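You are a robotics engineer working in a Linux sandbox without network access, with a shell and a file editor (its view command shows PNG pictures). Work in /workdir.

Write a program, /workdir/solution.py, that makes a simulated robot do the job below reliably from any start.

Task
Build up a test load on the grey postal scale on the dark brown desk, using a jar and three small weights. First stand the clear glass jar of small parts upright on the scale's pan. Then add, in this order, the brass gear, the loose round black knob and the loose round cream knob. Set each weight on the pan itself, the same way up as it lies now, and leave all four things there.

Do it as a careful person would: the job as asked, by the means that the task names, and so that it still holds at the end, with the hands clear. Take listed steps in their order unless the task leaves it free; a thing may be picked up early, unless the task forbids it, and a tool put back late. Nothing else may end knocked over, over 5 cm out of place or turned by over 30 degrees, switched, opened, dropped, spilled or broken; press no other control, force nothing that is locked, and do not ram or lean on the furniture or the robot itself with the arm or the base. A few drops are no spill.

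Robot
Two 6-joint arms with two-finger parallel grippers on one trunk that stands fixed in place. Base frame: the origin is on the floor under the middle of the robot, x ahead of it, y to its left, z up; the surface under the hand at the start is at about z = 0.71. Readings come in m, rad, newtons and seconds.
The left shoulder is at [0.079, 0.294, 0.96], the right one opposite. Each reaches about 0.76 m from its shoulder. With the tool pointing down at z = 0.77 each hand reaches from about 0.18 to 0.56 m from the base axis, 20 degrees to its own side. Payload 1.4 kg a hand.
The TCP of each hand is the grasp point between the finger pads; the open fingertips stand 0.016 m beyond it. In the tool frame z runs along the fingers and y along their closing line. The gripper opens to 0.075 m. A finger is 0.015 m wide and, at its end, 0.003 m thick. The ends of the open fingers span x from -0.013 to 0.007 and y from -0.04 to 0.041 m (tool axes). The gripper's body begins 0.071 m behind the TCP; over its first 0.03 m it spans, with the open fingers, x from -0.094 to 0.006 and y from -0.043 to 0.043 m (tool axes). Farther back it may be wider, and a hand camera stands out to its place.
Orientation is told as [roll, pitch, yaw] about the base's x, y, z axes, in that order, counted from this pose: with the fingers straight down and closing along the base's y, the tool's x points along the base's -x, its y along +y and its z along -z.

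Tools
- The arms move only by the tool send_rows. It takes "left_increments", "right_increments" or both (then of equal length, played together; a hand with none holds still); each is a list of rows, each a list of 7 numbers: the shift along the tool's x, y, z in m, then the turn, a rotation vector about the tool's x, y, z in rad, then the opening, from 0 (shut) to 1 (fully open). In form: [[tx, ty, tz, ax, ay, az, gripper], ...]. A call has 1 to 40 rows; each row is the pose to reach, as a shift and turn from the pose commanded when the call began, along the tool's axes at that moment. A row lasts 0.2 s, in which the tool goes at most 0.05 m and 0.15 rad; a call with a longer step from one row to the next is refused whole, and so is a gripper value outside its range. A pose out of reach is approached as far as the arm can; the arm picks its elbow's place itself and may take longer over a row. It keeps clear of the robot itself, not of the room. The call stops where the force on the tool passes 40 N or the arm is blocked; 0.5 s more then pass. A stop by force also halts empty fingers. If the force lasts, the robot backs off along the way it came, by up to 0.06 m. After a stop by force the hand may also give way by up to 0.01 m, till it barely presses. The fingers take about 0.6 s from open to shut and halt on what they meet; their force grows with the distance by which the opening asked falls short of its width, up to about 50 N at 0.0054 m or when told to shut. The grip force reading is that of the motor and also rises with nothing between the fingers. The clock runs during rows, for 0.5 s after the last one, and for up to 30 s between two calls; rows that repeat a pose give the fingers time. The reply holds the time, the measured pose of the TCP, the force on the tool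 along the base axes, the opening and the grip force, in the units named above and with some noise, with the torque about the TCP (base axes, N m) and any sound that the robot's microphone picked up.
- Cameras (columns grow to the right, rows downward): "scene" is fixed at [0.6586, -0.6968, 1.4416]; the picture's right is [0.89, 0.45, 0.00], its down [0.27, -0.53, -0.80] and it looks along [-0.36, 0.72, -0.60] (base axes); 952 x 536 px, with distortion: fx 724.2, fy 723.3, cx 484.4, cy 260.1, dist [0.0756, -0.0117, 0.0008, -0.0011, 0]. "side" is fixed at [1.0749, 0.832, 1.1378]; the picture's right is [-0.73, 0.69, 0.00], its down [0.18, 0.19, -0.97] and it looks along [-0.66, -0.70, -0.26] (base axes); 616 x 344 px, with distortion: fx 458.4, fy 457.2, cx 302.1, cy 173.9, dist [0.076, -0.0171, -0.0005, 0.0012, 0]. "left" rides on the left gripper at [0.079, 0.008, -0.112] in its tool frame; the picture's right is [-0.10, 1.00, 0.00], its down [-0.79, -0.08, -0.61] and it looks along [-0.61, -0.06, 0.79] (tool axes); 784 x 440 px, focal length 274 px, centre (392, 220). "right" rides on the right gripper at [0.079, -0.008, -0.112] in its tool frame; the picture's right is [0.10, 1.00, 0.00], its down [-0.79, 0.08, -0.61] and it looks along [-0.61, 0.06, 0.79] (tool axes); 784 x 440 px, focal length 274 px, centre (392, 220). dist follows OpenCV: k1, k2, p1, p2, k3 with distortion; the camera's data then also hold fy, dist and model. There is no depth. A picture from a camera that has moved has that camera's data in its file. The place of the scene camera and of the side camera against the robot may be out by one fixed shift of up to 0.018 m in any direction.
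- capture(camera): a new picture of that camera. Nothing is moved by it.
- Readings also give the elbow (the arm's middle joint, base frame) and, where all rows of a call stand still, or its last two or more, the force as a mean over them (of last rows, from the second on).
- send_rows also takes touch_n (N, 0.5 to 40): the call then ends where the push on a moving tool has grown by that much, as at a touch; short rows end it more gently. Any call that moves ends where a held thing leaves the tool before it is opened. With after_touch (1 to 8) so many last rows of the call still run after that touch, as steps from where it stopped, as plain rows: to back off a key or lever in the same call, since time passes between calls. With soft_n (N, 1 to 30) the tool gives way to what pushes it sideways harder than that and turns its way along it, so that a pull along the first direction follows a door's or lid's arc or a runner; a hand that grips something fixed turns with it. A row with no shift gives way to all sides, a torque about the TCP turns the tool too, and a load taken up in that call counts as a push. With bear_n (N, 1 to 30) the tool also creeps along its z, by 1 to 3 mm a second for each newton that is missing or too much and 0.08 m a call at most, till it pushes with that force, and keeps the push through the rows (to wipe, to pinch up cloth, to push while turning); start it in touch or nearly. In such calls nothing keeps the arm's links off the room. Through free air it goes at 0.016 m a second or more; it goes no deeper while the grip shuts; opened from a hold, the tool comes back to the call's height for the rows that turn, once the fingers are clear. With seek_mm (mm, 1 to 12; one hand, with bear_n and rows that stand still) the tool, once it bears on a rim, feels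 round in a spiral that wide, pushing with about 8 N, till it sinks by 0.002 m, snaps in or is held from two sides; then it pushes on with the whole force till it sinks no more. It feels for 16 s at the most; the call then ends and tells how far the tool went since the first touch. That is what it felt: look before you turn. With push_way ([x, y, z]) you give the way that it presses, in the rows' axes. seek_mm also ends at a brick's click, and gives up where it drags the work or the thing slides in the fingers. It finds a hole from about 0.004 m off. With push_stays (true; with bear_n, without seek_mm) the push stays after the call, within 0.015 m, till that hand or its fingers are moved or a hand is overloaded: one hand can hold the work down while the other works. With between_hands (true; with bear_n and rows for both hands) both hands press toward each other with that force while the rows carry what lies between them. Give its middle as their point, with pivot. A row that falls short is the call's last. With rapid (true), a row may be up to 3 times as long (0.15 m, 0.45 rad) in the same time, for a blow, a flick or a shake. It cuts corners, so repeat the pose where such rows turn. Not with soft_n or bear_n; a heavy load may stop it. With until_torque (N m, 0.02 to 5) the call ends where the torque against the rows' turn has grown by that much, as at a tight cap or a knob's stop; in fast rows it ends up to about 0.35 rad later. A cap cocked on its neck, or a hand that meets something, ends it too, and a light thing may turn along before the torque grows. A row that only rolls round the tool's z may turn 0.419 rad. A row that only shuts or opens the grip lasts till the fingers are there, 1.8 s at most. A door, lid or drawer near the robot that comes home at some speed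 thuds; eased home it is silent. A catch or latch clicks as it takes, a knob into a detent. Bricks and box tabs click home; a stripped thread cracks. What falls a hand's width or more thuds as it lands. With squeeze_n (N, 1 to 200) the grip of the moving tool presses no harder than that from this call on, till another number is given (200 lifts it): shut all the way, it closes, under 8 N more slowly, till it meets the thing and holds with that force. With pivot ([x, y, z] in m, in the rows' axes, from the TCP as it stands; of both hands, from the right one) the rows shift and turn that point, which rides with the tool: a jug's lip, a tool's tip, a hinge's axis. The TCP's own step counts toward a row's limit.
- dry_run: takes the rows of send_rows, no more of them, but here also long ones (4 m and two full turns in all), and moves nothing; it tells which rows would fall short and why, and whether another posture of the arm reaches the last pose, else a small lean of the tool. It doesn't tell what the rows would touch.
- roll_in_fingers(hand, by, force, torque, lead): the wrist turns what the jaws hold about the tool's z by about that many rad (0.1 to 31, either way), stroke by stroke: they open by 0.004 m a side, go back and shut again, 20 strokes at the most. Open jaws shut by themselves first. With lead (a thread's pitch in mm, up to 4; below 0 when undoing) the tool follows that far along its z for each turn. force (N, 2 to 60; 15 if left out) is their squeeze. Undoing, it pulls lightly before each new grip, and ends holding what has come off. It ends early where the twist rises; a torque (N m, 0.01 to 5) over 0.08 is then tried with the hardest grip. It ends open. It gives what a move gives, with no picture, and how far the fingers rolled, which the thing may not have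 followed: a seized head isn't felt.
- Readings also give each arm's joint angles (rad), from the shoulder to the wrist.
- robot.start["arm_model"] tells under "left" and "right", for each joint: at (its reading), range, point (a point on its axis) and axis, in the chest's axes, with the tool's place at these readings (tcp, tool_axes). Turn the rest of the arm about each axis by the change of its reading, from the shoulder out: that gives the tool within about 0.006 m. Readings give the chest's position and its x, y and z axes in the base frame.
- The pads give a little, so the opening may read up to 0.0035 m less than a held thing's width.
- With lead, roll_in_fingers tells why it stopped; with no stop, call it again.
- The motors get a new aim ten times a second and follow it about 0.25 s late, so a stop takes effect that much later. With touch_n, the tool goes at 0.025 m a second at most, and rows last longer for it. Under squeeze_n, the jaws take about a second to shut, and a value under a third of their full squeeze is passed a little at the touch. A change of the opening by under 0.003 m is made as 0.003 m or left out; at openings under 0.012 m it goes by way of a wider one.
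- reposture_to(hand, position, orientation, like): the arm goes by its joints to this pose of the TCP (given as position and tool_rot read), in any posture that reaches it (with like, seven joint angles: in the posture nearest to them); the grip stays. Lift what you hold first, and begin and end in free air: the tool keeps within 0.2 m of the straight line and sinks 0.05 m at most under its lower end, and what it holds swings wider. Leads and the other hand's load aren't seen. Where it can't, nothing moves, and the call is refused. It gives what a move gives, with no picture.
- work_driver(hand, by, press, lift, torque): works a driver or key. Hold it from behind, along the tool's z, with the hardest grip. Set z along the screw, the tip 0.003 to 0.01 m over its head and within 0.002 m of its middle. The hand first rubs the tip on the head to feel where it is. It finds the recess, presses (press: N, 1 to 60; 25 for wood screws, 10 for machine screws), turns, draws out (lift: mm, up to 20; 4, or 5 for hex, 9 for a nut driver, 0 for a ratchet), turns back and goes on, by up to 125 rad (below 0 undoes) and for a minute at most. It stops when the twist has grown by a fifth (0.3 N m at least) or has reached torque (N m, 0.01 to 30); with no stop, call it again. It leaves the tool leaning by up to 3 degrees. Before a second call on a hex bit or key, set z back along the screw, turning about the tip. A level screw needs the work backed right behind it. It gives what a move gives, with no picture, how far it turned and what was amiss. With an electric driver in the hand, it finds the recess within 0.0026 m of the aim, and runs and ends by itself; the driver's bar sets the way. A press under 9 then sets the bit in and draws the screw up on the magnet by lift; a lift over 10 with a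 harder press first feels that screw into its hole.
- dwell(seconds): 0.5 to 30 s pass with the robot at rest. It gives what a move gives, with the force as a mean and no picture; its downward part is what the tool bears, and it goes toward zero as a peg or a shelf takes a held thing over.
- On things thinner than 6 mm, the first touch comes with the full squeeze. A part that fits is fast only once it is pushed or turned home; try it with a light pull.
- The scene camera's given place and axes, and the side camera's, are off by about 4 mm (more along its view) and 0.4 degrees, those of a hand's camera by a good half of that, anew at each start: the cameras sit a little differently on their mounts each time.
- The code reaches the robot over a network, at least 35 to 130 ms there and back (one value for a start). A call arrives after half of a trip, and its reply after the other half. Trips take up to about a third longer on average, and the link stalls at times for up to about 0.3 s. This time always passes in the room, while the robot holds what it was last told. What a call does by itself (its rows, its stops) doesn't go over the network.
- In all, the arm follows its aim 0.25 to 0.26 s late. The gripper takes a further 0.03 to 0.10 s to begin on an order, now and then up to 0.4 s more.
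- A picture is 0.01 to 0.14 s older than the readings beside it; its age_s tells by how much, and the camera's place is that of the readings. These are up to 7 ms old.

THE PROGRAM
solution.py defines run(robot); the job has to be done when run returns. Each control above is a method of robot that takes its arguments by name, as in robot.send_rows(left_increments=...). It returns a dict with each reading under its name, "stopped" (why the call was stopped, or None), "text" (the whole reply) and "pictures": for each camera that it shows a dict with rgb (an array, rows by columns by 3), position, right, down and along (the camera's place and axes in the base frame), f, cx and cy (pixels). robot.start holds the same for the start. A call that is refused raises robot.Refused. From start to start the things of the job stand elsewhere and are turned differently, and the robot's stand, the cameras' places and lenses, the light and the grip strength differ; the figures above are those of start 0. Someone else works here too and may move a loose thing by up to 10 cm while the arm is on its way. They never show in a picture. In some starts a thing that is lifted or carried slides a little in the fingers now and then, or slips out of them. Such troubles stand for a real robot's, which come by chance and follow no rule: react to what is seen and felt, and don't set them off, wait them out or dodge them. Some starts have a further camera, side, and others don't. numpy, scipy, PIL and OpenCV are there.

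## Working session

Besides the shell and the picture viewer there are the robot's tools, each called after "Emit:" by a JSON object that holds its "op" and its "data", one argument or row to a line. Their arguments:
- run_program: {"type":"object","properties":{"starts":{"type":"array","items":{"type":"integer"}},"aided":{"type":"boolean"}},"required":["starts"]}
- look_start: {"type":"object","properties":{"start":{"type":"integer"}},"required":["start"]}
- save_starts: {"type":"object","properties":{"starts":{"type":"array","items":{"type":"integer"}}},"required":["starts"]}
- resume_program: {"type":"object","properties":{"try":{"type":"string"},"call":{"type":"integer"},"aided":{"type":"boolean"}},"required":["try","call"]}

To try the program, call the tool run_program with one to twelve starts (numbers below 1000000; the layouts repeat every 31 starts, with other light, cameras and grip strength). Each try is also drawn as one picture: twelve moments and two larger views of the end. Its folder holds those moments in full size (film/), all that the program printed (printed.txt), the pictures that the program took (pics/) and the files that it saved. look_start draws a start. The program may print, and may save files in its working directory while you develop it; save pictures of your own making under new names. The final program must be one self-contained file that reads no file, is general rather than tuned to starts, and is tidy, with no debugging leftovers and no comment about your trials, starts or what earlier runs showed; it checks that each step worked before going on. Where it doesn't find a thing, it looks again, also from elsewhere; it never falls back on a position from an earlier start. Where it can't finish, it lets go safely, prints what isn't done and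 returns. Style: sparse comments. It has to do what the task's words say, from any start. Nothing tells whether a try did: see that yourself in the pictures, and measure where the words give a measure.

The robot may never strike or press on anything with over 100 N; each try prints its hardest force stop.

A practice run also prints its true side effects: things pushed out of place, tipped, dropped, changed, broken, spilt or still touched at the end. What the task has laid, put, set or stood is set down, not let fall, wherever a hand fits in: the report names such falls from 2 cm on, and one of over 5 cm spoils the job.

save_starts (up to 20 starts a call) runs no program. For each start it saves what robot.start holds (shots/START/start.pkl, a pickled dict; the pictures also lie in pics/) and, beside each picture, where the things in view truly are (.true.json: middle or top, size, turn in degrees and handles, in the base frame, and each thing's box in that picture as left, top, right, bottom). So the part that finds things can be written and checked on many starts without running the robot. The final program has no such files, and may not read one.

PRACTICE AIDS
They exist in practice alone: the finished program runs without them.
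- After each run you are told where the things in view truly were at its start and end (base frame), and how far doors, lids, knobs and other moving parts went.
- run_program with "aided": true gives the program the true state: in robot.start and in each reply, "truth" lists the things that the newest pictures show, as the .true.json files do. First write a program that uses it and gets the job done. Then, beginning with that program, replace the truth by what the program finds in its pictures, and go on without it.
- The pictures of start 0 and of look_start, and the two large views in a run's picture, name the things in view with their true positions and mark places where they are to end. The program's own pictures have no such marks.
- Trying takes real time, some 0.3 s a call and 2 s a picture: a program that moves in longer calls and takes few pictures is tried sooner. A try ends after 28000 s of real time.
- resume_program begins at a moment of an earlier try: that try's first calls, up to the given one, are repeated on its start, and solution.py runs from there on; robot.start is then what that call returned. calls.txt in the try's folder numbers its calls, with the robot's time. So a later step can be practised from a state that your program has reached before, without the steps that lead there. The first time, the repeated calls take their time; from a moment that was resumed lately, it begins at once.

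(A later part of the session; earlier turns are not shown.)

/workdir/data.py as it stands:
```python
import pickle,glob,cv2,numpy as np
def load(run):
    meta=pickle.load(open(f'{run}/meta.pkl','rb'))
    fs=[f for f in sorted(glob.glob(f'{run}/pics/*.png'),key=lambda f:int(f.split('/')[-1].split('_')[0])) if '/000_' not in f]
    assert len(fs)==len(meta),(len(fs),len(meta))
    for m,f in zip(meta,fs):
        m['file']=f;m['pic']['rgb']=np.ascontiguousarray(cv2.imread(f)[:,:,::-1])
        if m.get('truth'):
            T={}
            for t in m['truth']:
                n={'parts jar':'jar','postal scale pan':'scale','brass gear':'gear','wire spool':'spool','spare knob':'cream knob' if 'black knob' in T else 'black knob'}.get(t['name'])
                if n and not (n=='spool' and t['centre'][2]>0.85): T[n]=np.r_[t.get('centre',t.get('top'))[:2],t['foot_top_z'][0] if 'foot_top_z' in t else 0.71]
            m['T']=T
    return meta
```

```bash
cd /workdir; cat src/f_job.py src/z_dev.py
```

```text
# ---------------------------------------------------------------- the job

class Setback(Exception):
    """A step did not work out."""


class Job:
    def __init__(self, robot):
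        self.robot, self.world = robot, World()
        self.arms = {side: Arm(robot, side) for side in ("left", "right")}
        self.held, self.placed, self.failures = None, [], []

    def tool(self, arm):
        return self.world.true_pose(arm.side, arm.position, arm.rotation)

    def as_read(self, arm, poses):
        return [self.world.read_pose(arm.side, *pose) for pose in poses]

    def move(self, arm, *poses, **options):
        stopped = arm.follow(self.as_read(arm, poses), **options)
        self.check_hold(arm)
        if stopped or np.linalg.norm(self.tool(arm)[0] - poses[-1][0]) > 0.045:
            raise Setback(f"the {arm.side} arm did not get through: {stopped or 'out of reach'}")

    def ease(self, arm):
        """Take the pressure off what the hand bears on."""
        slack = np.clip((arm.upward_force - PRESSING / 3) / STIFFNESS, 0.001, 0.015)
        arm.follow([(arm.position + slack * UP, arm.rotation)])

    def settle(self, arm, position, rotation, tolerance, step=0.02):
        """Correct the tool's place till it is right. Gives False where something holds the hand up."""
        for _ in range(4):
            way = self.tool(arm)[0] - position
            if np.linalg.norm(way) < tolerance:
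                break
            self.move(arm, (position, rotation), step=step)
            stuck = self.tool(arm)[0][2] - position[2] > 0.6 * way[2] > 0
            if arm.upward_force > PRESSING * (1 if stuck else 2):
                self.ease(arm)
                return False
        return True

    def rise(self, arm, height, step=0.02):
        """Go straight up till the TCP is at that height. Gives whether it got there."""
        start, rotation = self.tool(arm)
        for _ in range(4):
            if self.tool(arm)[0][2] > height - 0.004:
                return True
            arm.follow(self.as_read(arm, [(np.r_[start[:2], height], rotation)]), step=step)
            self.check_hold(arm)
        return self.tool(arm)[0][2] > height - 0.007

    def park(self, arm):
        home = HOMES[arm.side]
        if np.linalg.norm(arm.position - home) > 0.04:
            self.rise(arm, CLEAR_HEIGHT)
            arm.follow([(home, attitude(arm.heading(home), 0.35))], step=0.045)

    def look(self, arm):
        picture = self.robot.capture(camera=arm.side)["pictures"][arm.side]
        view = View(arm.side, picture, arm.position, arm.rotation, arm.opening)
        self.held = self.world.begin(view, arm.play(), self.held)
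        return self.world.observe(view, [name for name in RADIUS if not (self.held and name == self.held.name)])

    def sees(self, arm, name):
        return name in self.look(arm) or name in self.look(arm)

    def tour(self, lookouts):
        """Look over the desk from one lookout after the other, giving what each picture shows."""
        for side, position, yaw in lookouts:
            arm = self.arms[side]
            for other in self.arms.values():
                if other is not arm:
                    self.park(other)
            self.rise(arm, CLEAR_HEIGHT)
            arm.grip = 0.004
            arm.follow([(np.array(position), attitude(yaw, 0.33))], step=0.045)
            yield self.look(arm)

    def unseen(self, names, around):
        """Those of the things that show from no lookout; the nearest to a place are tried first."""
        missing = set(names)
        for lookouts in (HIGH_LOOKOUTS, LOW_LOOKOUTS):
            for seen in self.tour(sorted(lookouts, key=lambda lookout: abs(lookout[1][1] - around[1]))):
                missing -= seen
                if not missing:
                    return missing
        return missing

    def find(self, name):
        wanted = {name, "scale"} - self.world.known
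        missing = wanted and self.unseen(wanted, self.world.position(name))
        if missing:
            raise Setback(f"the {' and the '.join(missing)} could not be found")

    def choose(self, name):
        """The best plan that is in reach and unlike those that failed with the thing where it is."""
        start = self.world.position(name)
        failed = [plan for place, plan in self.failures if np.linalg.norm(place - start) < 0.02]

        def cost(plan):
            return plan.cost + sum(0.3 + 1.5 * (abs(plan.yaw - old.yaw) + abs(plan.tilt - old.tilt) < 0.4)
                                   for old in failed if old.arm is plan.arm)

        for plan in sorted(plans(self.world, self.arms.values(), name), key=cost)[:40]:
            poses = []
            for foot, yaw in ((start, plan.yaw), (self.world.from_pan(plan.spot), plan.end_yaw)):
                rotation = attitude(yaw, plan.tilt)
                poses += [(grasp_position(name, foot + up * UP, rotation, lift), rotation)
                          for lift, up in ((0.06, 0.0), (0.0, -0.005), (0.0, 0.04))]
            for other in self.arms.values():
                if other is not plan.arm:
                    self.park(other)
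            if plan.arm.reaches(self.as_read(plan.arm, poses)):
                return plan
        raise Setback(f"no arm reaches both the {name} and the pan")

    def line_up(self, plan, name, lift, tolerance):
        """Bring the open hand to lift above its grasp of a thing, guided by its camera."""
        arm, rotation = plan.arm, attitude(plan.yaw, plan.tilt)
        for _ in range(5):
            before = self.world.position(name)
            free = self.settle(arm, grasp_position(name, before, rotation, lift), rotation, 0.6 * tolerance)
            if not self.sees(arm, name):
                self.world.known.discard(name)
                raise Setback(f"the {name} is no longer where it was")
            foot = self.world.position(name)
            if np.linalg.norm(foot - before) > 0.015 + tolerance:
                raise Setback(f"the {name} has moved")
            way = self.tool(arm)[0] - grasp_position(name, foot, rotation, lift)
            if not free and (lift or way[2] > 0.007):
                raise Setback(f"the hand met something on its way to the {name}")
            if np.linalg.norm(way * [1, 1, free]) < tolerance:
                return
        raise Setback(f"the hand did not line up with the {name}")

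    def check_hold(self, arm):
        if self.held and arm.opening < 0.4 * GRIPS[self.held.name].width:
            name, self.held = self.held.name, None
            raise Setback(f"the {name} is not in the fingers")

    def pick(self, plan, name):
        arm, grip, rotation = plan.arm, GRIPS[name], attitude(plan.yaw, plan.tilt)
        over_top = HEIGHT[name] - grip.tips
        position = grasp_position(name, self.world.position(name), rotation, over_top + 0.06)
        arm.grip = grip.opening
        self.move(arm, (np.r_[position[:2], max(position[2], CLEAR_HEIGHT)], rotation), step=0.045)
        self.line_up(plan, name, over_top + 0.06, 0.02)
        self.line_up(plan, name, over_top + 0.015, 0.005)
        self.line_up(plan, name, 0.0, 0.004)
        arm.set_grip(0.0)
        position, rotation = self.tool(arm)
        foot = (self.world.position(name) - position) @ rotation
        self.held = Load(name, foot * [1, 0, 1], plan.tilt, (position, plan.yaw))
        self.world.known.discard(name)
        self.check_hold(arm)
        self.rise(arm, position[2] + CARRY_GAP, step=0.01)
        self.look(arm)

    def carry(self, arm, goal, yaw):
        """Take the load to above goal in short legs, checking its height before each."""
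        for _ in range(12):
            path = carry_path(self.world, arm, self.held, goal, yaw)
            start = path[0][0]
            if not self.rise(arm, start[2], step=0.01):
                break
            leg = [pose for pose in path if np.linalg.norm(pose[0] - start) < 0.09]
            self.move(arm, *leg[1:], step=0.025)
            self.look(arm)
            if len(leg) == len(path):
                return
        raise Setback(f"the {self.held.name} could not be carried clear of things")

    def deliver(self, arm):
        """Carry the load over a free spot of the pan, as the hand's camera sees it, and set it down."""
        for _ in range(3):
            _, yaw, spot = best_ending(self.world, arm, self.held.name, self.held.tilt)
            rotation, scale = attitude(yaw, self.held.tilt), self.world.position("scale")
            self.carry(arm, self.world.from_pan(spot) - rotation @ self.held.foot, yaw)
            for _ in range(6):
                if np.linalg.norm(self.world.position("scale") - scale) > 0.012:
                    break
                goal = self.world.from_pan(spot) - rotation @ self.held.foot
                free = self.settle(arm, goal + 0.01 * UP, rotation, 0.003, step=0.006)
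                if not self.sees(arm, "scale"):
                    self.world.known.discard("scale")
                    raise Setback("the scale is no longer where it was")
                goal = self.world.from_pan(spot) - rotation @ self.held.foot
                if np.linalg.norm((self.tool(arm)[0] - goal)[:2]) < (0.005 if free else 0.012):
                    return self.set_down(arm, goal)
        raise Setback(f"the {self.held.name} did not line up with the pan")

    def lower(self, arm, goal):
        """Go down toward goal and on, till the hand is lightly held up. Gives whether it was."""
        (position, rotation), pressed = self.tool(arm), 0.0
        for _ in range(30):
            if position[2] < goal[2] - 0.012:
                break
            way = np.clip(goal - position, [-0.002, -0.002, -0.01], [0.002, 0.002, -0.004])
            arm.follow(self.as_read(arm, [(position + way, rotation)]), step=0.003)
            self.check_hold(arm)
            before, position = position, self.tool(arm)[0]
            short = position[2] - before[2] - way[2]
            pressed = pressed + short if short > -0.6 * way[2] else 0.0
            if pressed > (0.003 if position[2] < goal[2] + 0.003 or arm.upward_force > PRESSING else 0.013):
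                self.ease(arm)
                return True
        return False

    def set_down(self, arm, goal):
        if not self.lower(arm, goal):
            raise Setback(f"nothing was felt under the {self.held.name}")
        self.release(arm)

    def release(self, arm):
        """Open the fingers and draw them clear."""
        position, rotation = self.tool(arm)
        name, foot = self.held.name, position + rotation @ self.held.foot
        arm.set_grip(GRIPS[name].opening)
        self.held = None
        self.world.state, self.world.spread = self.world.unknown(name, np.r_[foot[:2], self.world.support(foot), 0])
        self.world.known.add(name)
        lift = HEIGHT[name] - GRIPS[name].tips + 0.05
        arm.follow(self.as_read(arm, [(position + lift * rotation[:, 2] / rotation[2, 2], rotation)]), step=0.015)

    def withdraw(self, arm):
        """Put back what the hand still holds, then look from above."""
        if self.held:
            with contextlib.suppress(Setback):
                self.carry(arm, *self.held.origin)
        if self.held:
            with contextlib.suppress(Setback):
                position, rotation = self.tool(arm)
                self.lower(arm, np.r_[position[:2], DESK - (rotation @ self.held.foot)[2]])
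                self.release(arm)
        self.rise(arm, CLEAR_HEIGHT)
        return self.look(arm)

    def on_pan(self, name, slack=0.008):
        return name in self.world.known and self.world.pan_margin(self.world.position(name)) > RADIUS[name] - slack

    def transfer(self, name):
        self.find(name)
        start, plan = self.world.position(name), self.choose(name)
        try:
            self.pick(plan, name)
            self.deliver(plan.arm)
        except (Setback, self.robot.Refused):
            self.failures.append((start, plan))
            self.withdraw(plan.arm)
            raise
        if name not in self.look(plan.arm) | self.withdraw(plan.arm):
            self.confirm([name])
        if not self.on_pan(name, -0.005) and self.world.support(start) == DESK:
            raise Setback(f"the {name} does not stand well within the pan")
        self.placed.append(name)

    def confirm(self, names):
        """Look for things that were set down, there and then anywhere. Gives those that show nowhere."""
        missing = self.unseen(names, self.world.position("scale"))
        if missing:
            self.world.known -= missing
            missing = self.unseen(missing, self.world.position("scale"))
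            self.world.known |= missing
        return missing

    def build(self):
        """Do the job. Gives the things that are not seen to stand on the pan in the end."""
        for _ in self.tour(HIGH_LOOKOUTS):
            pass
        for _ in range(16):
            try:
                self.transfer(ORDER[len(self.placed)])
            except (Setback, self.robot.Refused) as setback:
                print(f"Setback: {setback}.")
            missing = self.confirm(ORDER) if len(self.placed) == len(ORDER) else set()
            self.placed = list(itertools.takewhile(self.on_pan, self.placed))
            if len(self.placed) == len(ORDER):
                break
        for arm in self.arms.values():
            self.park(arm)
        return [name for name in ORDER if name in missing or name not in self.placed]


def run(robot):
    left_over = Job(robot).build()
    if left_over:
        print(f"Not done, or not seen on the pan: {', '.join(left_over)}.")
    else:
        print("The jar, the gear and both knobs stand on the pan.")


# ---- development logging
import pickle, time, traceback
np.set_printoptions(precision=4, suppress=True, linewidth=200)
_f = None; _meta = []; _last = {}; _notes = []
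def _log(*a):
    print(*a, file=_f, flush=True)
def _truth(tr):
    T = {}
    for t in tr or []:
        n = {'parts jar': 'jar', 'postal scale pan': 'scale', 'brass gear': 'gear', 'wire spool': 'spool', 'spare knob': 'cream knob' if 'black knob' in T else 'black knob'}.get(t['name'])
        if n and not (n == 'spool' and t['centre'][2] > 0.85): T[n] = np.r_[t.get('centre', t.get('top'))[:2], t['foot_top_z'] if 'foot_top_z' in t else (0.71, 0.751)]
    return T
class _Proxy:
    def __init__(s, r): s.r = r; s.start = r.start; s.Refused = r.Refused
    def __getattr__(s, k): return getattr(s.r, k)
    def capture(s, **k):
        o = s.r.capture(**k); _last['cap'] = o; return o
    def dry_run(s, **k):
        o = s.r.dry_run(**k); _log('   dry', o['text'][:150]); return o
    def send_rows(s, **k):
        o = s.r.send_rows(**k); side = 'left' if 'left_increments' in k else 'right'; rows = k[side + '_increments']
        _log('   t%.1f' % o['clock'], side[0], 'n%d' % len(rows), 'd', (np.array(rows[-1][:3]) * 1000).round(1), 'p', np.array(o[side + '_position']), 'F', o[side + '_force'], 'w', o[side + '_gripper_width'], o[side + '_grasp_force'],
             {a: b for a, b in k.items() if 'incr' not in a} or '', (o['stopped'] or '')[:110], {a: b for a, b in o.items() if a not in s.start and a not in ('text', 'pictures', 'stopped', 'truth') and 'mean' not in a and 'allow' not in a} or '')
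        return o
def _wrap(cls, name, show=lambda r: ''):
    f = getattr(cls, name)
    def g(s, *a, **k):
        _log(name.upper(), *[x.side if isinstance(x, Arm) else '' if isinstance(x, (Plan, dict)) or getattr(x, 'ndim', 0) == 2 else x for x in a])
        try: r = f(s, *a, **k)
        except Setback as e:
            _log('  SETBACK in', name, e); raise
        if show(r): _log('  ->', show(r))
        return r
    setattr(cls, name, g)
for _n in ('transfer', 'line_up', 'carry', 'set_down', 'pick', 'right_up', 'release', 'withdraw', 'deliver', 'confirm', 'unseen', 'ease'):
    if hasattr(Job, _n): _wrap(Job, _n)
_wrap(Job, 'choose', lambda p: p._replace(arm=p.arm.side))
_search = World.search
def _s(s, view, name, radius=None, *a, **k):
    r = _search(s, view, name, radius, *a, **k); _notes.append('%s/%s %.2f' % (name[:5], radius, r[0])); return r
World.search = _s
_look = Job.look
def _l(s, arm, *a, **k):
    W = s.world; before = (W.state.copy(), W.spread.copy(), set(W.known)); _notes.clear(); t = time.process_time(); q0 = arm.viewed_at; held = s.held; load = load_parts(held) if held else []
    r = _look(s, arm, *a, **k)
    o = _last['cap']; pic = dict(o['pictures'][arm.side]); del pic['rgb']; T = _truth(o.get('truth'))
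    _meta.append(dict(side=arm.side, pic=pic, p=arm.position, R=arm.rotation, w=arm.opening, q=arm.angles, q0=q0, truth=o.get('truth'), before=before, state=W.state.copy(), known=set(W.known), seen=r, held=held and tuple(held), load=load, notes=list(_notes), tag=''))
    _log(' LOOK %d' % (len(_meta) - 1), '%.1fs' % (time.process_time() - t), ', '.join(_notes), '| err', np.degrees(W.state[W.slot[arm.side][:3]]).round(1), (W.state[W.slot[arm.side][3:6]] * 1000).round(1))
    if T: _log('      est-true', *['%s%s' % (n[:2], ((W.position(n) - T[n][:3]) * 1000).round(0).astype(int)) for n in PARTS if n in T and n in W.known and not (held and n == held[0])],
               *(['HELD', T[held[0]], ((s.tool(arm)[0] + s.tool(arm)[1] @ s.held[1] - T[held[0]][:3]) * 1000).round(1), 'slid %.1f' % (1000 * (s.tool(arm)[1] @ (s.held[1] - held[1]))[2])] if held and held[0] in T else []))
    return r
Job.look = _l
_run = run
def run(robot):
    global _f
    _f = open('log.txt', 'w')
    try: _run(_Proxy(robot))
    except Exception:
        _log(traceback.format_exc()); print(traceback.format_exc()[-600:])
    pickle.dump(_meta, open('meta.pkl', 'wb'))
```

```bash
cd /workdir; cat src/b_view.py src/c_world.py
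```

```text
# ---------------------------------------------------------------- pictures

COLOUR_BINS = 32


class View:
    """One picture of a hand camera, with colour maps that are balanced on the grey gripper."""

    def __init__(self, side, picture, position, rotation, opening):
        self.side, self.position, self.rotation, self.opening = side, position, rotation, opening
        self.focal, self.centre = picture["f"], np.array([picture["cx"], picture["cy"]]) - 0.5
        self.mount_axes = rotation.T @ np.array([picture[k] for k in ("right", "down", "along")]).T
        self.mount = rotation.T @ (picture["position"] - position)
        rgb = cv2.GaussianBlur(np.asarray(picture["rgb"], np.float32), (0, 0), 0.7)
        rows, columns = self.shape = rgb.shape[:2]
        grey = rgb[int(0.83 * rows):, int(0.38 * columns):int(0.61 * columns)].mean((0, 1))
        clipped = ramp(rgb.min(2), 235, 250)
        rgb *= grey.mean() / grey
        log = np.log(rgb + 4)
        red, yellow = ((log[..., k] - log[..., k + 1]) * (1 - clipped) for k in (0, 1))
        light = np.log(rgb.mean(2) + 4)
        self.rgb = rgb
        levels = ramp(red, -0.2, 0.9), ramp(yellow, -0.2, 1.3), ramp(light, 2.2, 5.7)
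        self.colour = np.ravel_multi_index([(level * COLOUR_BINS).astype(int) for level in levels],
                                           (COLOUR_BINS,) * 3, mode="clip")
        brass = ramp(yellow - red, 0.08, 0.25) * ramp(red, 0.42, 0.34) * ramp(yellow, 0.25, 0.35)
        wire = ramp(red - yellow, 0.35, 0.6) * ramp(red, 0.55, 0.75)
        wood = ramp(red, 0.13, 0.27) * ramp(rgb[..., 0] - rgb[..., 1], 4, 10) * (1 - brass) * (1 - wire)
        self.maps = np.dstack([wood, brass, wire, light, red + yellow, 0 * wood]).astype(np.float32)
        self.hand = self.hidden = np.zeros(self.shape, np.uint8)

    def pixels(self, points):
        """Pixels of points given in the camera's axes."""
        return points[..., :2] / np.maximum(points[..., 2:], 1e-3) * self.focal + self.centre

    def slack(self, points):
        """How many pixels an outline may be off at points given in the camera's axes."""
        return 1.0 + 0.0007 * self.focal / np.maximum(points[:, 2], 0.01)

    def read(self, image, pixels):
        flat = np.clip(pixels.reshape(-1, 2), -10, 1e4).astype(np.float32)
        chunks = [cv2.remap(image, flat[None, i:i + 30000], None, cv2.INTER_LINEAR,
                            borderMode=cv2.BORDER_REPLICATE)[0] for i in range(0, len(flat), 30000)]
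        return np.concatenate(chunks).reshape(pixels.shape[:-1] + image.shape[2:])

    def shows(self, pixels):
        inside = ((pixels > 1) & (pixels < np.array(self.shape[::-1]) - 2)).all(-1)
        return inside & (self.read(self.hidden, pixels) == 0)

    def hulls(self, parts):
        """For each convex part in the camera's axes: the indices and pixels of its outline."""
        found = []
        for part in parts:
            index = np.flatnonzero(part[:, 2] > 0.015)
            if len(index) > 2:
                index = index[cv2.convexHull(self.pixels(part[index]).astype(np.float32),
                                             returnPoints=False).ravel()]
            found.append((index, self.pixels(part[index])))
        return found

    def mask(self, parts, grow=0):
        mask = np.zeros(self.shape, np.uint8)
        for _, hull in self.hulls(parts):
            if len(hull) > 2:
                cv2.fillConvexPoly(mask, np.round(hull * 8).astype(np.int32), 255, shift=3)
        return cv2.dilate(mask, np.ones((2 * grow + 1,) * 2, np.uint8))

    def outline(self, parts, seen_parts):
        """Points on the outline of a shape, in its own axes, and their outward normals in the picture."""
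        hulls = self.hulls(seen_parts)
        points, normals = [np.zeros((0, 3))], [np.zeros((0, 2))]
        for k, (index, hull) in enumerate(hulls):
            if len(index) < 3:
                continue
            after = np.roll(index, -1)
            lengths = np.linalg.norm(parts[k][after] - parts[k][index], axis=1)
            sides = np.roll(hull, -1, 0) - hull
            count = int(np.clip(np.linalg.norm(sides, axis=1).sum() / 2.5, 12, 150))
            at = np.interp((np.arange(count) + 0.5) / count * lengths.sum(),
                           np.r_[0, np.cumsum(lengths)], np.arange(len(index) + 1))
            i, share = at.astype(int), (at % 1)[:, None]
            normal = sides[i, ::-1] * [1, -1] / (np.linalg.norm(sides[i], axis=1, keepdims=True) + 1e-9)
            pixel = self.pixels(seen_parts[k][index[i]] * (1 - share) + seen_parts[k][after[i]] * share)
            keep = self.shows(pixel)
            for j, (_, other) in enumerate(hulls):
                if j != k and len(other) > 2:
                    edge, to = np.roll(other, -1, 0) - other, (pixel + normal)[:, None] - other
                    keep &= (edge[:, 0] * to[..., 1] - edge[:, 1] * to[..., 0]).min(1) < 0
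            points.append((parts[k][index[i]] * (1 - share) + parts[k][after[i]] * share)[keep])
            normals.append(normal[keep])
        return np.vstack(points), np.vstack(normals)

    def ownership(self, seen_parts):
        """For each pixel, how likely its colour belongs to the shape rather than to its surroundings."""
        inner, free = self.mask(seen_parts) > 0, self.hidden == 0
        counts = []
        for region in (inner & free, (self.mask(seen_parts, 9) > 0) & ~inner & free):
            count = np.bincount(self.colour[region], minlength=COLOUR_BINS ** 3) / max(region.sum(), 1)
            counts.append(ndimage.gaussian_filter(count.reshape((COLOUR_BINS,) * 3), (0.8, 1.0, 1.0)) + 1e-6)
        return (counts[0] / (counts[0] + counts[1])).astype(np.float32).ravel()[self.colour]

    def edges(self, pixels, normals, ownership, reach):
        """The best edge along each normal: its pixel, and how clear it is (0 to 1)."""
        steps = np.arange(-2 * reach - 6, 2 * reach + 7) / 2
        line = pixels[:, None] + steps[:, None] * normals[:, None]
        rgb, own = self.read(self.rgb, line), self.read(ownership, line)
        slope = rgb[:, 7:-5] - rgb[:, 5:-7]
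        slope = np.hypot(slope.mean(2), 2.5 * slope.std(2)) / (rgb.mean((1, 2))[:, None] + 20)
        window = ndimage.uniform_filter1d(own, 5, axis=1)
        change = np.maximum(window[:, 2:-10] - window[:, 10:-2], 0)
        clear = np.sqrt(slope / 0.12) * (0.1 + change) * self.shows(line[:, 6:-6])
        rank = ndimage.gaussian_filter1d(clear, 1.0, axis=1) * np.exp(-0.5 * (steps[6:-6] / reach) ** 2)
        best, row = np.clip(rank.argmax(1), 1, rank.shape[1] - 2), np.arange(len(pixels))
        before, peak, after = rank[row, best - 1], rank[row, best], rank[row, best + 1]
        fine = np.clip((after - before) / np.maximum(2 * peak - before - after, 1e-6), -1, 1) / 4
        return pixels + (steps[6:-6][best] + fine)[:, None] * normals, ramp(clear[row, best], 0.04, 0.4)


# ---------------------------------------------------------------- where things are

def probes(name):
    """Points within a thing, on its top and just outside its outline; x points away from the camera."""
    if name == "scale":
        return (frame(0.07, -0.11, 0.06, 0.025, 3), frame(0.05, -0.04, 0.04, PAN_HEIGHT, 2),
                frame(0.108, -0.147, 0.1, 0.02, 6))
    foot, head = PARTS[name][0], PARTS[name][0 if name == "gear" else -1]
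    low, high, height = foot[:, 0].max() + 0.005, head[:, 0].max() + 0.005, head[:, 2].max()
    a = np.linspace(-np.pi / 2, np.pi / 2, 9)
    return (np.vstack([part[::3] * 0.7 + part.mean(0) * 0.3 for part in PARTS[name]]),
            drum((0.6 * head[:, 0].max(), height), count=10),
            np.vstack([np.c_[-low * np.cos(a), low * np.sin(a), np.full(9, -0.002)],
                       np.c_[high * np.cos(a), high * np.sin(a), np.full(9, height + 0.003)],
                       [[0, -low, height / 2], [0, low, height / 2]]]))


def likeness(name, inner, top, outer):
    """How well the colours at each trial place suit the thing (0 to 1); each argument is (maps, shown)."""
    def mean(values, shown=outer[1]):
        return (values * shown).sum(1) / np.maximum(shown.sum(1), 1)

    wood, brass, wire, light = (mean(inner[0][..., k], inner[1]) for k in range(4))
    wood = np.maximum(wood, mean(top[0][..., 0], top[1]))
    top_light, top_tint = (mean(top[0][..., k], top[1] & (top[0][..., 0] < 0.1)) for k in (3, 4))
    wood_around, brass_around, _, light_around, tint_around, scale_around = np.moveaxis(outer[0], -1, 0)
    lighter, warmer = top_light[:, None] - light_around, top_tint[:, None] - tint_around
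    against_scale = {"scale": 0.0, "black knob": ramp(-lighter, 0.0, 0.5), "jar": ramp(-lighter, -0.3, 0.3),
                     "cream knob": ramp(np.maximum(lighter, 0) + 2 * warmer, 0.05, 0.3)}.get(name, 1.0)
    apart = mean(np.maximum(wood_around, scale_around * against_scale))
    if name == "gear":
        score = ramp(brass - mean(brass_around), 0.0, 0.7) * ramp(apart, 0.3, 0.75)
    elif name == "spool":
        score = ramp(wire, 0.0, 0.15) * (apart - wood)
    else:
        score = apart - wood - brass - 3 * wire
    if name == "black knob":
        score *= ramp(mean(lighter), 0.3, 0.05)
    elif name == "cream knob":
        score *= ramp(mean(lighter + 0.8 * scale_around), 0.15, 0.4)
    elif name == "jar":
        score *= ramp(light - top_light, -0.1, 0.15)
    shown = np.min([group[1].mean(1) for group in (inner, top, outer)], 0)
    return score * ramp(shown, 0.3, 0.7)


class World:
    """A Kalman filter over the things' places and over the errors of each arm's readings.

    An arm's states are the turn and shift of its tool and the shift of its camera on the tool;
    a thing's states are its position and yaw.
    """

    def __init__(self):
        self.slot, size = {}, 0
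        for name in ("left", "right", *PARTS):
            count = 4 if name in PARTS else 9
            self.slot[name], size = np.arange(size, size + count), size + count
        self.state, self.spread = np.zeros(size), np.eye(size)
        for side in ("left", "right"):
            self.spread[self.slot[side], self.slot[side]] = np.repeat([0.05, 0.008, 0.0025], 3) ** 2
        self.known = set()

    def position(self, name):
        return self.state[self.slot[name][:3]].copy()

    def pan_axes(self):
        return turn(UP * self.state[self.slot["scale"][3]])

    def from_pan(self, local):
        return self.position("scale") + self.pan_axes() @ np.r_[local[:2], PAN_HEIGHT]

    def pan_margin(self, points):
        """How far points lie within the pan's edges."""
        return (PAN_HALF - abs((points - self.position("scale")) @ self.pan_axes())[..., :2]).min(-1)

    def support(self, points):
        return DESK + PAN_HEIGHT * ((self.pan_margin(points) > 0) & ("scale" in self.known))

    def true_pose(self, side, position, rotation, state=None):
        errors = (self.state if state is None else state)[self.slot[side]]
        return position + errors[3:6], rotation @ turn(errors[:3])

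    def read_pose(self, side, position, rotation):
        errors = self.state[self.slot[side]]
        return position - errors[3:6], rotation @ turn(-errors[:3])

    def in_camera(self, view, name, points, state=None):
        """Points of a thing, of the tool ("tool") or of the room (None) in the camera's axes."""
        state = self.state if state is None else state
        if name in PARTS:
            pose = state[self.slot[name]]
            points = points @ turn(UP * pose[3]).T + pose[:3]
        if name != "tool":
            position, rotation = self.true_pose(view.side, view.position, view.rotation, state)
            points = (points - position) @ rotation
        return (points - view.mount - state[self.slot[view.side][6:]]) @ view.mount_axes

    def jacobian(self, function, view, name, state):
        value = function(state)
        slopes = np.zeros((len(value), len(state)))
        for i in np.r_[self.slot[view.side], self.slot.get(name, [])].astype(int):
            nudged = state.copy()
            nudged[i] += 1e-5
            slopes[:, i] = (function(nudged) - value) / 1e-5
        return value, slopes

    def unknown(self, name, pose):
        """The filter's belief with a thing's place forgotten, apart from what it stands on."""
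        state, spread, slot = self.state.copy(), self.spread.copy(), self.slot[name]
        state[slot] = pose
        spread[slot], spread[:, slot] = 0, 0
        spread[slot, slot] = np.array([0.05, 0.05, 0.0005, 0.3]) ** 2
        return state, spread

    def solve(self, view, name, match, belief, state, tolerance):
        """Join a belief with matched outline points. Also gives the misfit at each point, in pixels."""
        points, normals, pixels, clear = match
        mean, spread = belief
        information = np.linalg.inv(spread)

        def misfit(trial):
            return ((view.pixels(self.in_camera(view, name, points, trial)) - pixels) * normals).sum(1)

        depth = self.in_camera(view, name, points, state)[:, 2]
        variance = (0.7 ** 2 + (0.0003 * view.focal / np.maximum(depth, 0.01)) ** 2) * max(len(points) / 6, 1)
        for _ in range(4):
            error, slopes = self.jacobian(misfit, view, name, state)
            weight = clear / (1 + (error / tolerance) ** 2) ** 2 / variance
            total = information + slopes.T @ (slopes * weight[:, None])
            state = state - np.linalg.solve(total, slopes.T @ (weight * error) + information @ (state - mean))
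        return state, np.linalg.inv(total), misfit(state)

    def match(self, view, name, parts, state, reach, against_wood=False):
        """Outline points of a shape with their normals, the edge pixels found for them and how clear those are."""
        seen = [self.in_camera(view, name, part, state) for part in parts]
        points, normals = view.outline(parts, seen)
        if len(points) < 8:
            return None
        ownership = 1 - view.maps[..., 0] if against_wood else view.ownership(seen)
        pixels = view.pixels(self.in_camera(view, name, points, state))
        return (points, normals, *view.edges(pixels, normals, ownership, reach))

    def fit(self, view, name, belief):
        """Pull a thing's outline onto the picture's edges. Gives the quality, the new belief and the match."""
        state, parts = belief[0], PARTS[name]
        size = RADIUS.get(name, 0.07) * view.focal / self.in_camera(view, name, np.zeros(3), state)[2]
        for share in (0.35, 0.25, 0.15, 0.1, 0.05):
            reach = int(np.clip(size * share, 2, 25))
            matches = [self.match(view, name, parts, state, reach, name == "scale")]
            if name in ("scale", "jar") and share <= 0.1:
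                matches.append(self.match(view, name, parts[-1:], state, reach))
            if matches[0] is None:
                return 0.0, belief, None
            match = [np.concatenate(column) for column in zip(*filter(None, matches))]
            state, spread, error = self.solve(view, name, match, belief, state, 1.0 + 0.8 * reach)
        slack = view.slack(self.in_camera(view, name, match[0], state))
        return np.mean(match[3] * np.exp(-0.5 * (error / slack) ** 2)), (state, spread), match

    def sweep(self, view, name, low, high, yaws):
        """The best few standing places of a thing within a rectangle, by colour: (score, pose)."""
        step = {"scale": 0.012, "jar": 0.005, "spool": 0.006}.get(name, 0.003)
        grid = np.stack(np.meshgrid(np.arange(low[0], high[0], step), np.arange(low[1], high[1], step), DESK),
                        -1).reshape(-1, 3)
        if name != "scale":
            grid[:, 2] = self.support(grid)
        middle = view.pixels(self.in_camera(view, None, grid + UP * PARTS[name][-1][:, 2].mean()))
        bare = view.read(cv2.erode(view.maps[..., 0], np.ones((9, 9))), middle) > 0.3
        places = grid[view.shows(middle) & ~bare]
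        if not len(places):
            return []
        if name == "scale":
            places, yaws = np.repeat(places, len(yaws), 0), np.tile(yaws, len(places))
        else:
            away = places - view.position - view.rotation @ view.mount
            yaws = np.arctan2(away[:, 1], away[:, 0])
        samples = []
        for points in probes(name):
            turned = (points[:, 0] + 1j * points[:, 1]) * np.exp(1j * yaws)[:, None]
            points = np.dstack([turned.real, turned.imag, np.broadcast_to(points[:, 2], turned.shape)])
            pixels = view.pixels(self.in_camera(view, None, points + places[:, None]))
            samples.append((view.read(view.maps, pixels), view.shows(pixels)))
        scores, best = likeness(name, *samples), []
        while len(best) < (3 if name == "scale" else 5) and scores.max() > 0.3:
            i = scores.argmax()
            near = np.linalg.norm(places - places[i], axis=1) < 6 * step
            best.append((scores[i], np.r_[places[near & (scores > scores[i] - 0.03)].mean(0), yaws[i]]))
            scores[near] = 0
        return best

    def search(self, view, name, radius=None):
        """The best fit of a thing near its last place or, with no radius, anywhere: (merit, belief, match)."""
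        last = self.state[self.slot[name]]
        if radius == 0:
            return self.fit(view, name, self.unknown(name, last))
        low, high = (last[:2] - radius, last[:2] + radius) if radius else DESK_AREA
        yaws = last[3] + np.arange(-2, 3) * 2 * radius if radius else np.arange(36) * np.pi / 18
        best = (0.0, None, None)
        for score, pose in self.sweep(view, name, low, high, yaws):
            if score < best[0]:
                break
            for quarter in range(4 if name == "scale" and not radius else 1):
                trial = pose + [0, 0, 0, quarter * np.pi / 2]
                trial[:3] += (turn(UP * trial[3]) - turn(UP * pose[3])) @ -SCALE_MIDDLE
                quality, belief, match = self.fit(view, name, self.unknown(name, trial))
                if quality * score > best[0]:
                    best = (quality * score, belief, match)
        return best

    def find_seat(self, view):
        """Find where the camera sits on the hand, by the outline of the fingers."""
        ownership = view.ownership([self.in_camera(view, "tool", part)
                                    for side in (-1, 1) for part in finger(side, view.opening)[:2]])
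        points, normals = [], []
        for side in (-1, 1):
            for line in finger_edges(side, view.opening):
                along = np.gradient(view.pixels(self.in_camera(view, "tool", line)), axis=0)
                points.append(line)
                normals.append(along[:, ::-1] * [-side, side] / np.linalg.norm(along, axis=1, keepdims=True))
        points, normals, state = np.vstack(points), np.vstack(normals), self.state
        for reach in (12, 8, 4):
            pixels = view.pixels(self.in_camera(view, "tool", points, state))
            match = (points, normals, *view.edges(pixels, normals, ownership, reach))
            state, spread, error = self.solve(view, "tool", match, (self.state, self.spread), state, 0.8 * reach)
        if np.mean(match[3] * (abs(error) < 1.5)) > 0.5:
            self.state, self.spread = state, spread

    def slid(self, view, load):
        """The load as it sits in the fingers now, for it may slide down."""
        position, rotation = self.true_pose(view.side, view.position, view.rotation)
        foot, slot, fits = position + rotation @ load.foot, self.slot[load.name], []
        spread = np.eye(len(self.state)) * 1e-10
        spread[slot, slot] = np.array([0.001, 0.001, 0.006, 0.01]) ** 2
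        for sunk in np.arange(0, HEIGHT[load.name] - GRIPS[load.name].tips, RADIUS[load.name] / 4):
            state = self.state.copy()
            state[slot] = np.r_[foot - sunk * UP, 0]
            quality, (state, _), _ = self.fit(view, load.name, (state, spread))
            fits.append((quality, state[slot[2]] - foot[2]))
        quality, change = max(fits)
        return load._replace(foot=load.foot + change * UP @ rotation) if quality > 0.6 else load

    def begin(self, view, play, load):
        """Allow for the arm's new posture, check on the hand and its load, and mask them. Gives the load."""
        slot = self.slot[view.side][:6]
        self.spread[np.ix_(slot, slot)] += play
        if not load:
            self.find_seat(view)
        view.hand |= view.mask([self.in_camera(view, "tool", part) for part in gripper_parts(view.opening)], 3)
        if load:
            load = self.slid(view, load)
            view.hand |= view.mask([self.in_camera(view, "tool", part) for part in load_parts(load)], 8)
        return load

    def joined(self, view, name, fitted, match):
        """The belief after one more sighting of a thing in its place; None if the fit disagrees with that."""
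        prior, yaw = self.state.copy(), self.slot[name][3]
        if name != "scale":
            prior[yaw] = fitted[yaw]
        state, spread, _ = self.solve(view, name, match, (prior, self.spread), fitted, 4.0)
        change = state - prior
        now, alone = (self.in_camera(view, name, match[0], s) for s in (state, fitted))
        apart = abs(((view.pixels(now) - view.pixels(alone)) * match[1]).sum(1)) / view.slack(now)
        if change @ np.linalg.solve(self.spread, change) < 25 and apart.mean() < 1.2:
            return state, spread
        return None

    def exposure(self, view, name, state=None):
        """The share of a thing that the picture holds, and whether that is a plain view from above."""
        share = np.mean(view.shows(view.pixels(self.in_camera(view, name, np.vstack(PARTS[name]), state))))
        foot, above = self.in_camera(view, name, np.array([0 * UP, UP]), state)
        steepness = (foot - above) @ foot / np.linalg.norm(foot)
        return share, share > 0.7 and steepness > (0.5 if name == "scale" else 0.33)

    def covered(self, view, name):
        """The pixels where other things stand in front of a thing's known place."""
        foot = self.position(name)
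        sight = view.position + view.rotation @ view.mount - foot
        ahead = [other for other in self.known - {name, "scale"} if name == "scale"
                 or np.linalg.norm((foot + sight - self.position(other))[:2]) < np.linalg.norm(sight[:2])]
        line = foot + np.outer(np.linspace(0, PAN_HEIGHT, 12), sight / sight[2])
        if name != "scale" and foot[2] < DESK + PAN_HEIGHT / 2 and self.support(line).max() > DESK:
            ahead.append("scale")
        return view.mask([self.in_camera(view, other, part) for other in ahead for part in BOUNDS[other]], 3)

    def locate(self, view, name):
        """Look for a thing where it was, then ever farther off. Only a plain view can give it a new place."""
        sure = 0.6 if name == "scale" else 0.68
        tries, covered = [(None, sure)], self.covered(view, name)
        if name in self.known:
            view.hidden = view.hand | covered
            share, plain = self.exposure(view, name)
            tries = [(0, 0.57 if name in ("scale", "jar") else 0.76), (0.035, 0.5)] * int(share > 0.3)
            tries.append((0.14, sure if plain else 0.8))
        for radius, least in tries:
            view.hidden = view.hand | covered * (radius == 0)
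            merit, belief, match = self.search(view, name, radius)
            if merit < least:
                continue
            joined = name in self.known and self.joined(view, name, belief[0], match)
            if joined or (merit > (0.8 if radius == 0 else sure) and self.exposure(view, name, belief[0])[1]):
                self.state, self.spread = joined or belief
                self.known.add(name)
                return True
        return False

    def observe(self, view, names):
        """Update the scale and the named things from a picture. Gives those that it shows."""
        seen = {"scale"} if self.locate(view, "scale") else set()
        if "scale" in self.known:
            view.maps[..., 5] = view.mask([self.in_camera(view, "scale", part) for part in PARTS["scale"]], 2) > 0
        return seen | {name for name in names if self.locate(view, name)}
```

View /workdir/runs/012_start35/film.png

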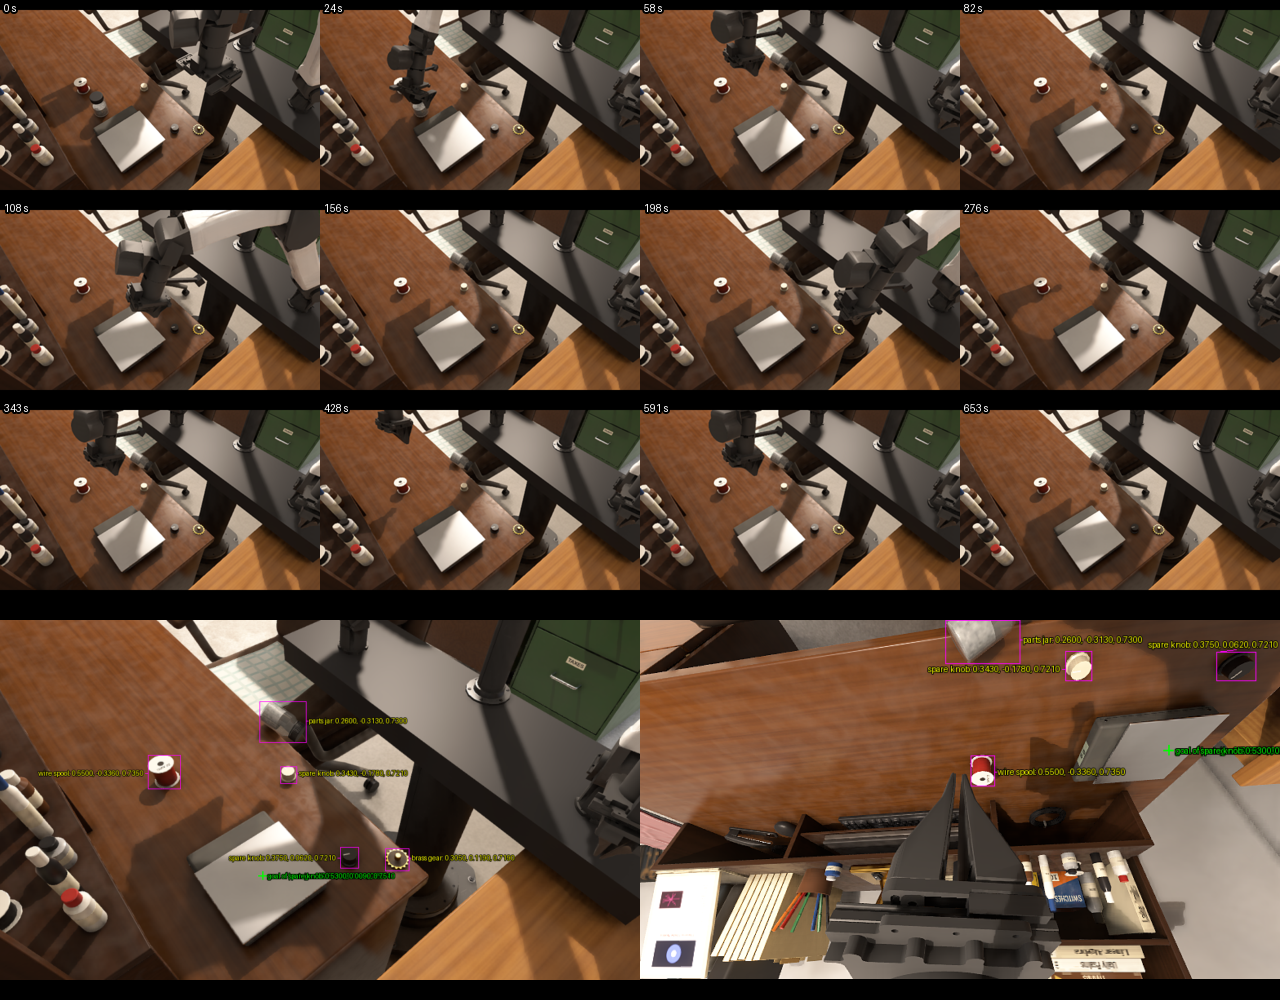

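```bash
cd /workdir; export OMP_NUM_THREADS=1; cat rp.py | head -70; python3 rp.py 012s35 0 3; python3 - <<'E'
import pickle,numpy as np
np.set_printoptions(precision=4,suppress=True)
m=pickle.load(open('runs/012_start35/meta.pkl','rb'))
for i in (0,1,2,3,8,9,10):
    print(i,m[i]['state'][18:22],[ (t['name'],t.get('centre',t.get('top')),t.get('turn')) for t in m[i]['truth'] if t['name'] in('parts jar','postal scale pan','postal scale')])
print([t for t in m[9]['truth'] if t['name']=='parts jar'])
print([t for t in m[10]['truth'] if t['name']=='parts jar'])
E
```

```text
"""replay single looks: rp.py run idx... -> overlays in v/a.jpg"""
import glob,sys,pickle
exec(''.join(open(f).read() for f in sorted(glob.glob('src/[a-f]_*.py'))))
from data import load
np.set_printoptions(precision=3,suppress=True,linewidth=200)
notes=[];_s=World.search
def s_(s,view,name,radius=None,*a,**k):
    r=_s(s,view,name,radius,*a,**k);notes.append((name,radius,r));return r
World.search=s_
def replay(m,start):
    class R:pass
    r=R();r.start=start;A=Arm(r,m['side']);A.position,A.rotation,A.angles,A.viewed_at=m['p'],m['R'],m['q'],m['q0']
    W=World();n=len(m['before'][0]);W.state[:n],W.spread[:n,:n],W.known=m['before'][0].copy(),m['before'][1].copy(),set(m['before'][2]);notes.clear()
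    v=View(m['side'],m['pic'],m['p'],m['R'],m['w']);v.load=W.begin(v,A.play(),m['held'] and Load(*m['held']))
    seen=W.observe(v,[n for n in RADIUS if not(m['held'] and n==m['held'][0])])
    return W,v,seen
START=pickle.load(open('shots/0/start.pkl','rb'))
def find(run): return glob.glob(f'runs/{run.replace("s","_start")}')[0]
if __name__=='__main__':
    ims=[];cache={}
    for a in sys.argv[1:]:
        if 's' in a: M=load(find(a));tag=a;continue
        m=M[int(a)];W,v,seen=replay(m,START)
        print(tag,a,', '.join('%s/%s %.2f'%(n[:5],r,x[0]) for n,r,x in notes))
        k=1.2;im=cv2.resize(m['pic']['rgb'][:,:,::-1],None,fx=k,fy=k,interpolation=cv2.INTER_CUBIC)
        cv2.drawContours(im,[(c*k).astype(int) for c in cv2.findContours(v.hidden,0,1)[0]],-1,(255,255,0),1)
        for n in PARTS:
            c=[x for nn,r,x in notes if nn==n and x[2] is not None]
            if not c:continue
            q,b,match=c[-1] if n in seen else c[0]
            for u,e,cl in zip(v.pixels(W.in_camera(v,n,match[0],b[0])),match[2],match[3]):
                cv2.circle(im,tuple(((u+.5)*k).astype(int)),1,(0,255,0) if n in seen else (0,255,255),-1);cv2.circle(im,tuple(((e+.5)*k).astype(int)),0,(255-int(255*cl),0,int(255*cl)),-1)
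        cv2.putText(im,tag+' '+a,(3,15),0,0.5,(0,255,255),1);ims.append(im)
    if len(ims)%2:ims.append(ims[0]*0)
    cv2.imwrite('v/a.jpg',np.vstack([np.hstack(ims[i:i+2]) for i in range(0,len(ims),2)]),[cv2.IMWRITE_JPEG_QUALITY,92])
012s35 0 scale/None 0.70, jar/None 0.70, gear/None 0.97, black/None 0.87, cream/None 0.94, spool/None 0.68
012s35 3 scale/0 0.62, jar/0 0.95, gear/0 0.99, black/0 0.99, cream/0 0.95, spool/0 0.47, spool/0.035 0.86
0 [ 0.55   -0.0446  0.71    3.2028] [('parts jar', [0.547, -0.184, 0.76], None), ('postal scale pan', [0.53, 0.009, 0.751], None), ('postal scale', [0.53, -0.013, 0.73], None)]
1 [ 0.5399 -0.0473  0.7099  3.1453] [('parts jar', [0.547, -0.184, 0.76], None), ('postal scale pan', [0.53, 0.009, 0.751], None), ('postal scale', [0.53, -0.013, 0.73], None)]
2 [ 0.5314 -0.0516  0.7101  3.1486] [('parts jar', [0.547, -0.184, 0.76], None), ('postal scale pan', [0.53, 0.009, 0.751], None)]
3 [ 0.5305 -0.0522  0.7101  3.1408] [('parts jar', [0.547, -0.184, 0.76], None), ('postal scale pan', [0.53, 0.009, 0.751], None), ('postal scale', [0.53, -0.013, 0.73], None)]
8 [ 0.5273 -0.0509  0.7105  3.147 ] [('parts jar', [0.545, -0.186, 0.775], None), ('postal scale pan', [0.53, 0.009, 0.751], None), ('postal scale', [0.53, -0.013, 0.73], None)]
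9 [ 0.5273 -0.0509  0.7105  3.147 ] [('parts jar', [0.26, -0.313, 0.73], None), ('postal scale pan', [0.53, 0.009, 0.751], None), ('postal scale', [0.53, -0.013, 0.73], None)]
10 [ 0.5263 -0.0481  0.7105  3.1562] [('parts jar', [0.26, -0.313, 0.73], None), ('postal scale pan', [0.53, 0.009, 0.751], None), ('postal scale', [0.53, -0.013, 0.73], None)]
[{'name': 'parts jar', 'centre': [0.26, -0.313, 0.73], 'size': [0.056, 0.056, 0.1], 'yaw': -157.0, 'tilt': 108, 'foot_top_z': [0.686, 0.774]}]
[{'name': 'parts jar', 'centre': [0.26, -0.313, 0.73], 'size': [0.056, 0.056, 0.1], 'yaw': -157.0, 'tilt': 108, 'foot_top_z': [0.686, 0.774]}]
```

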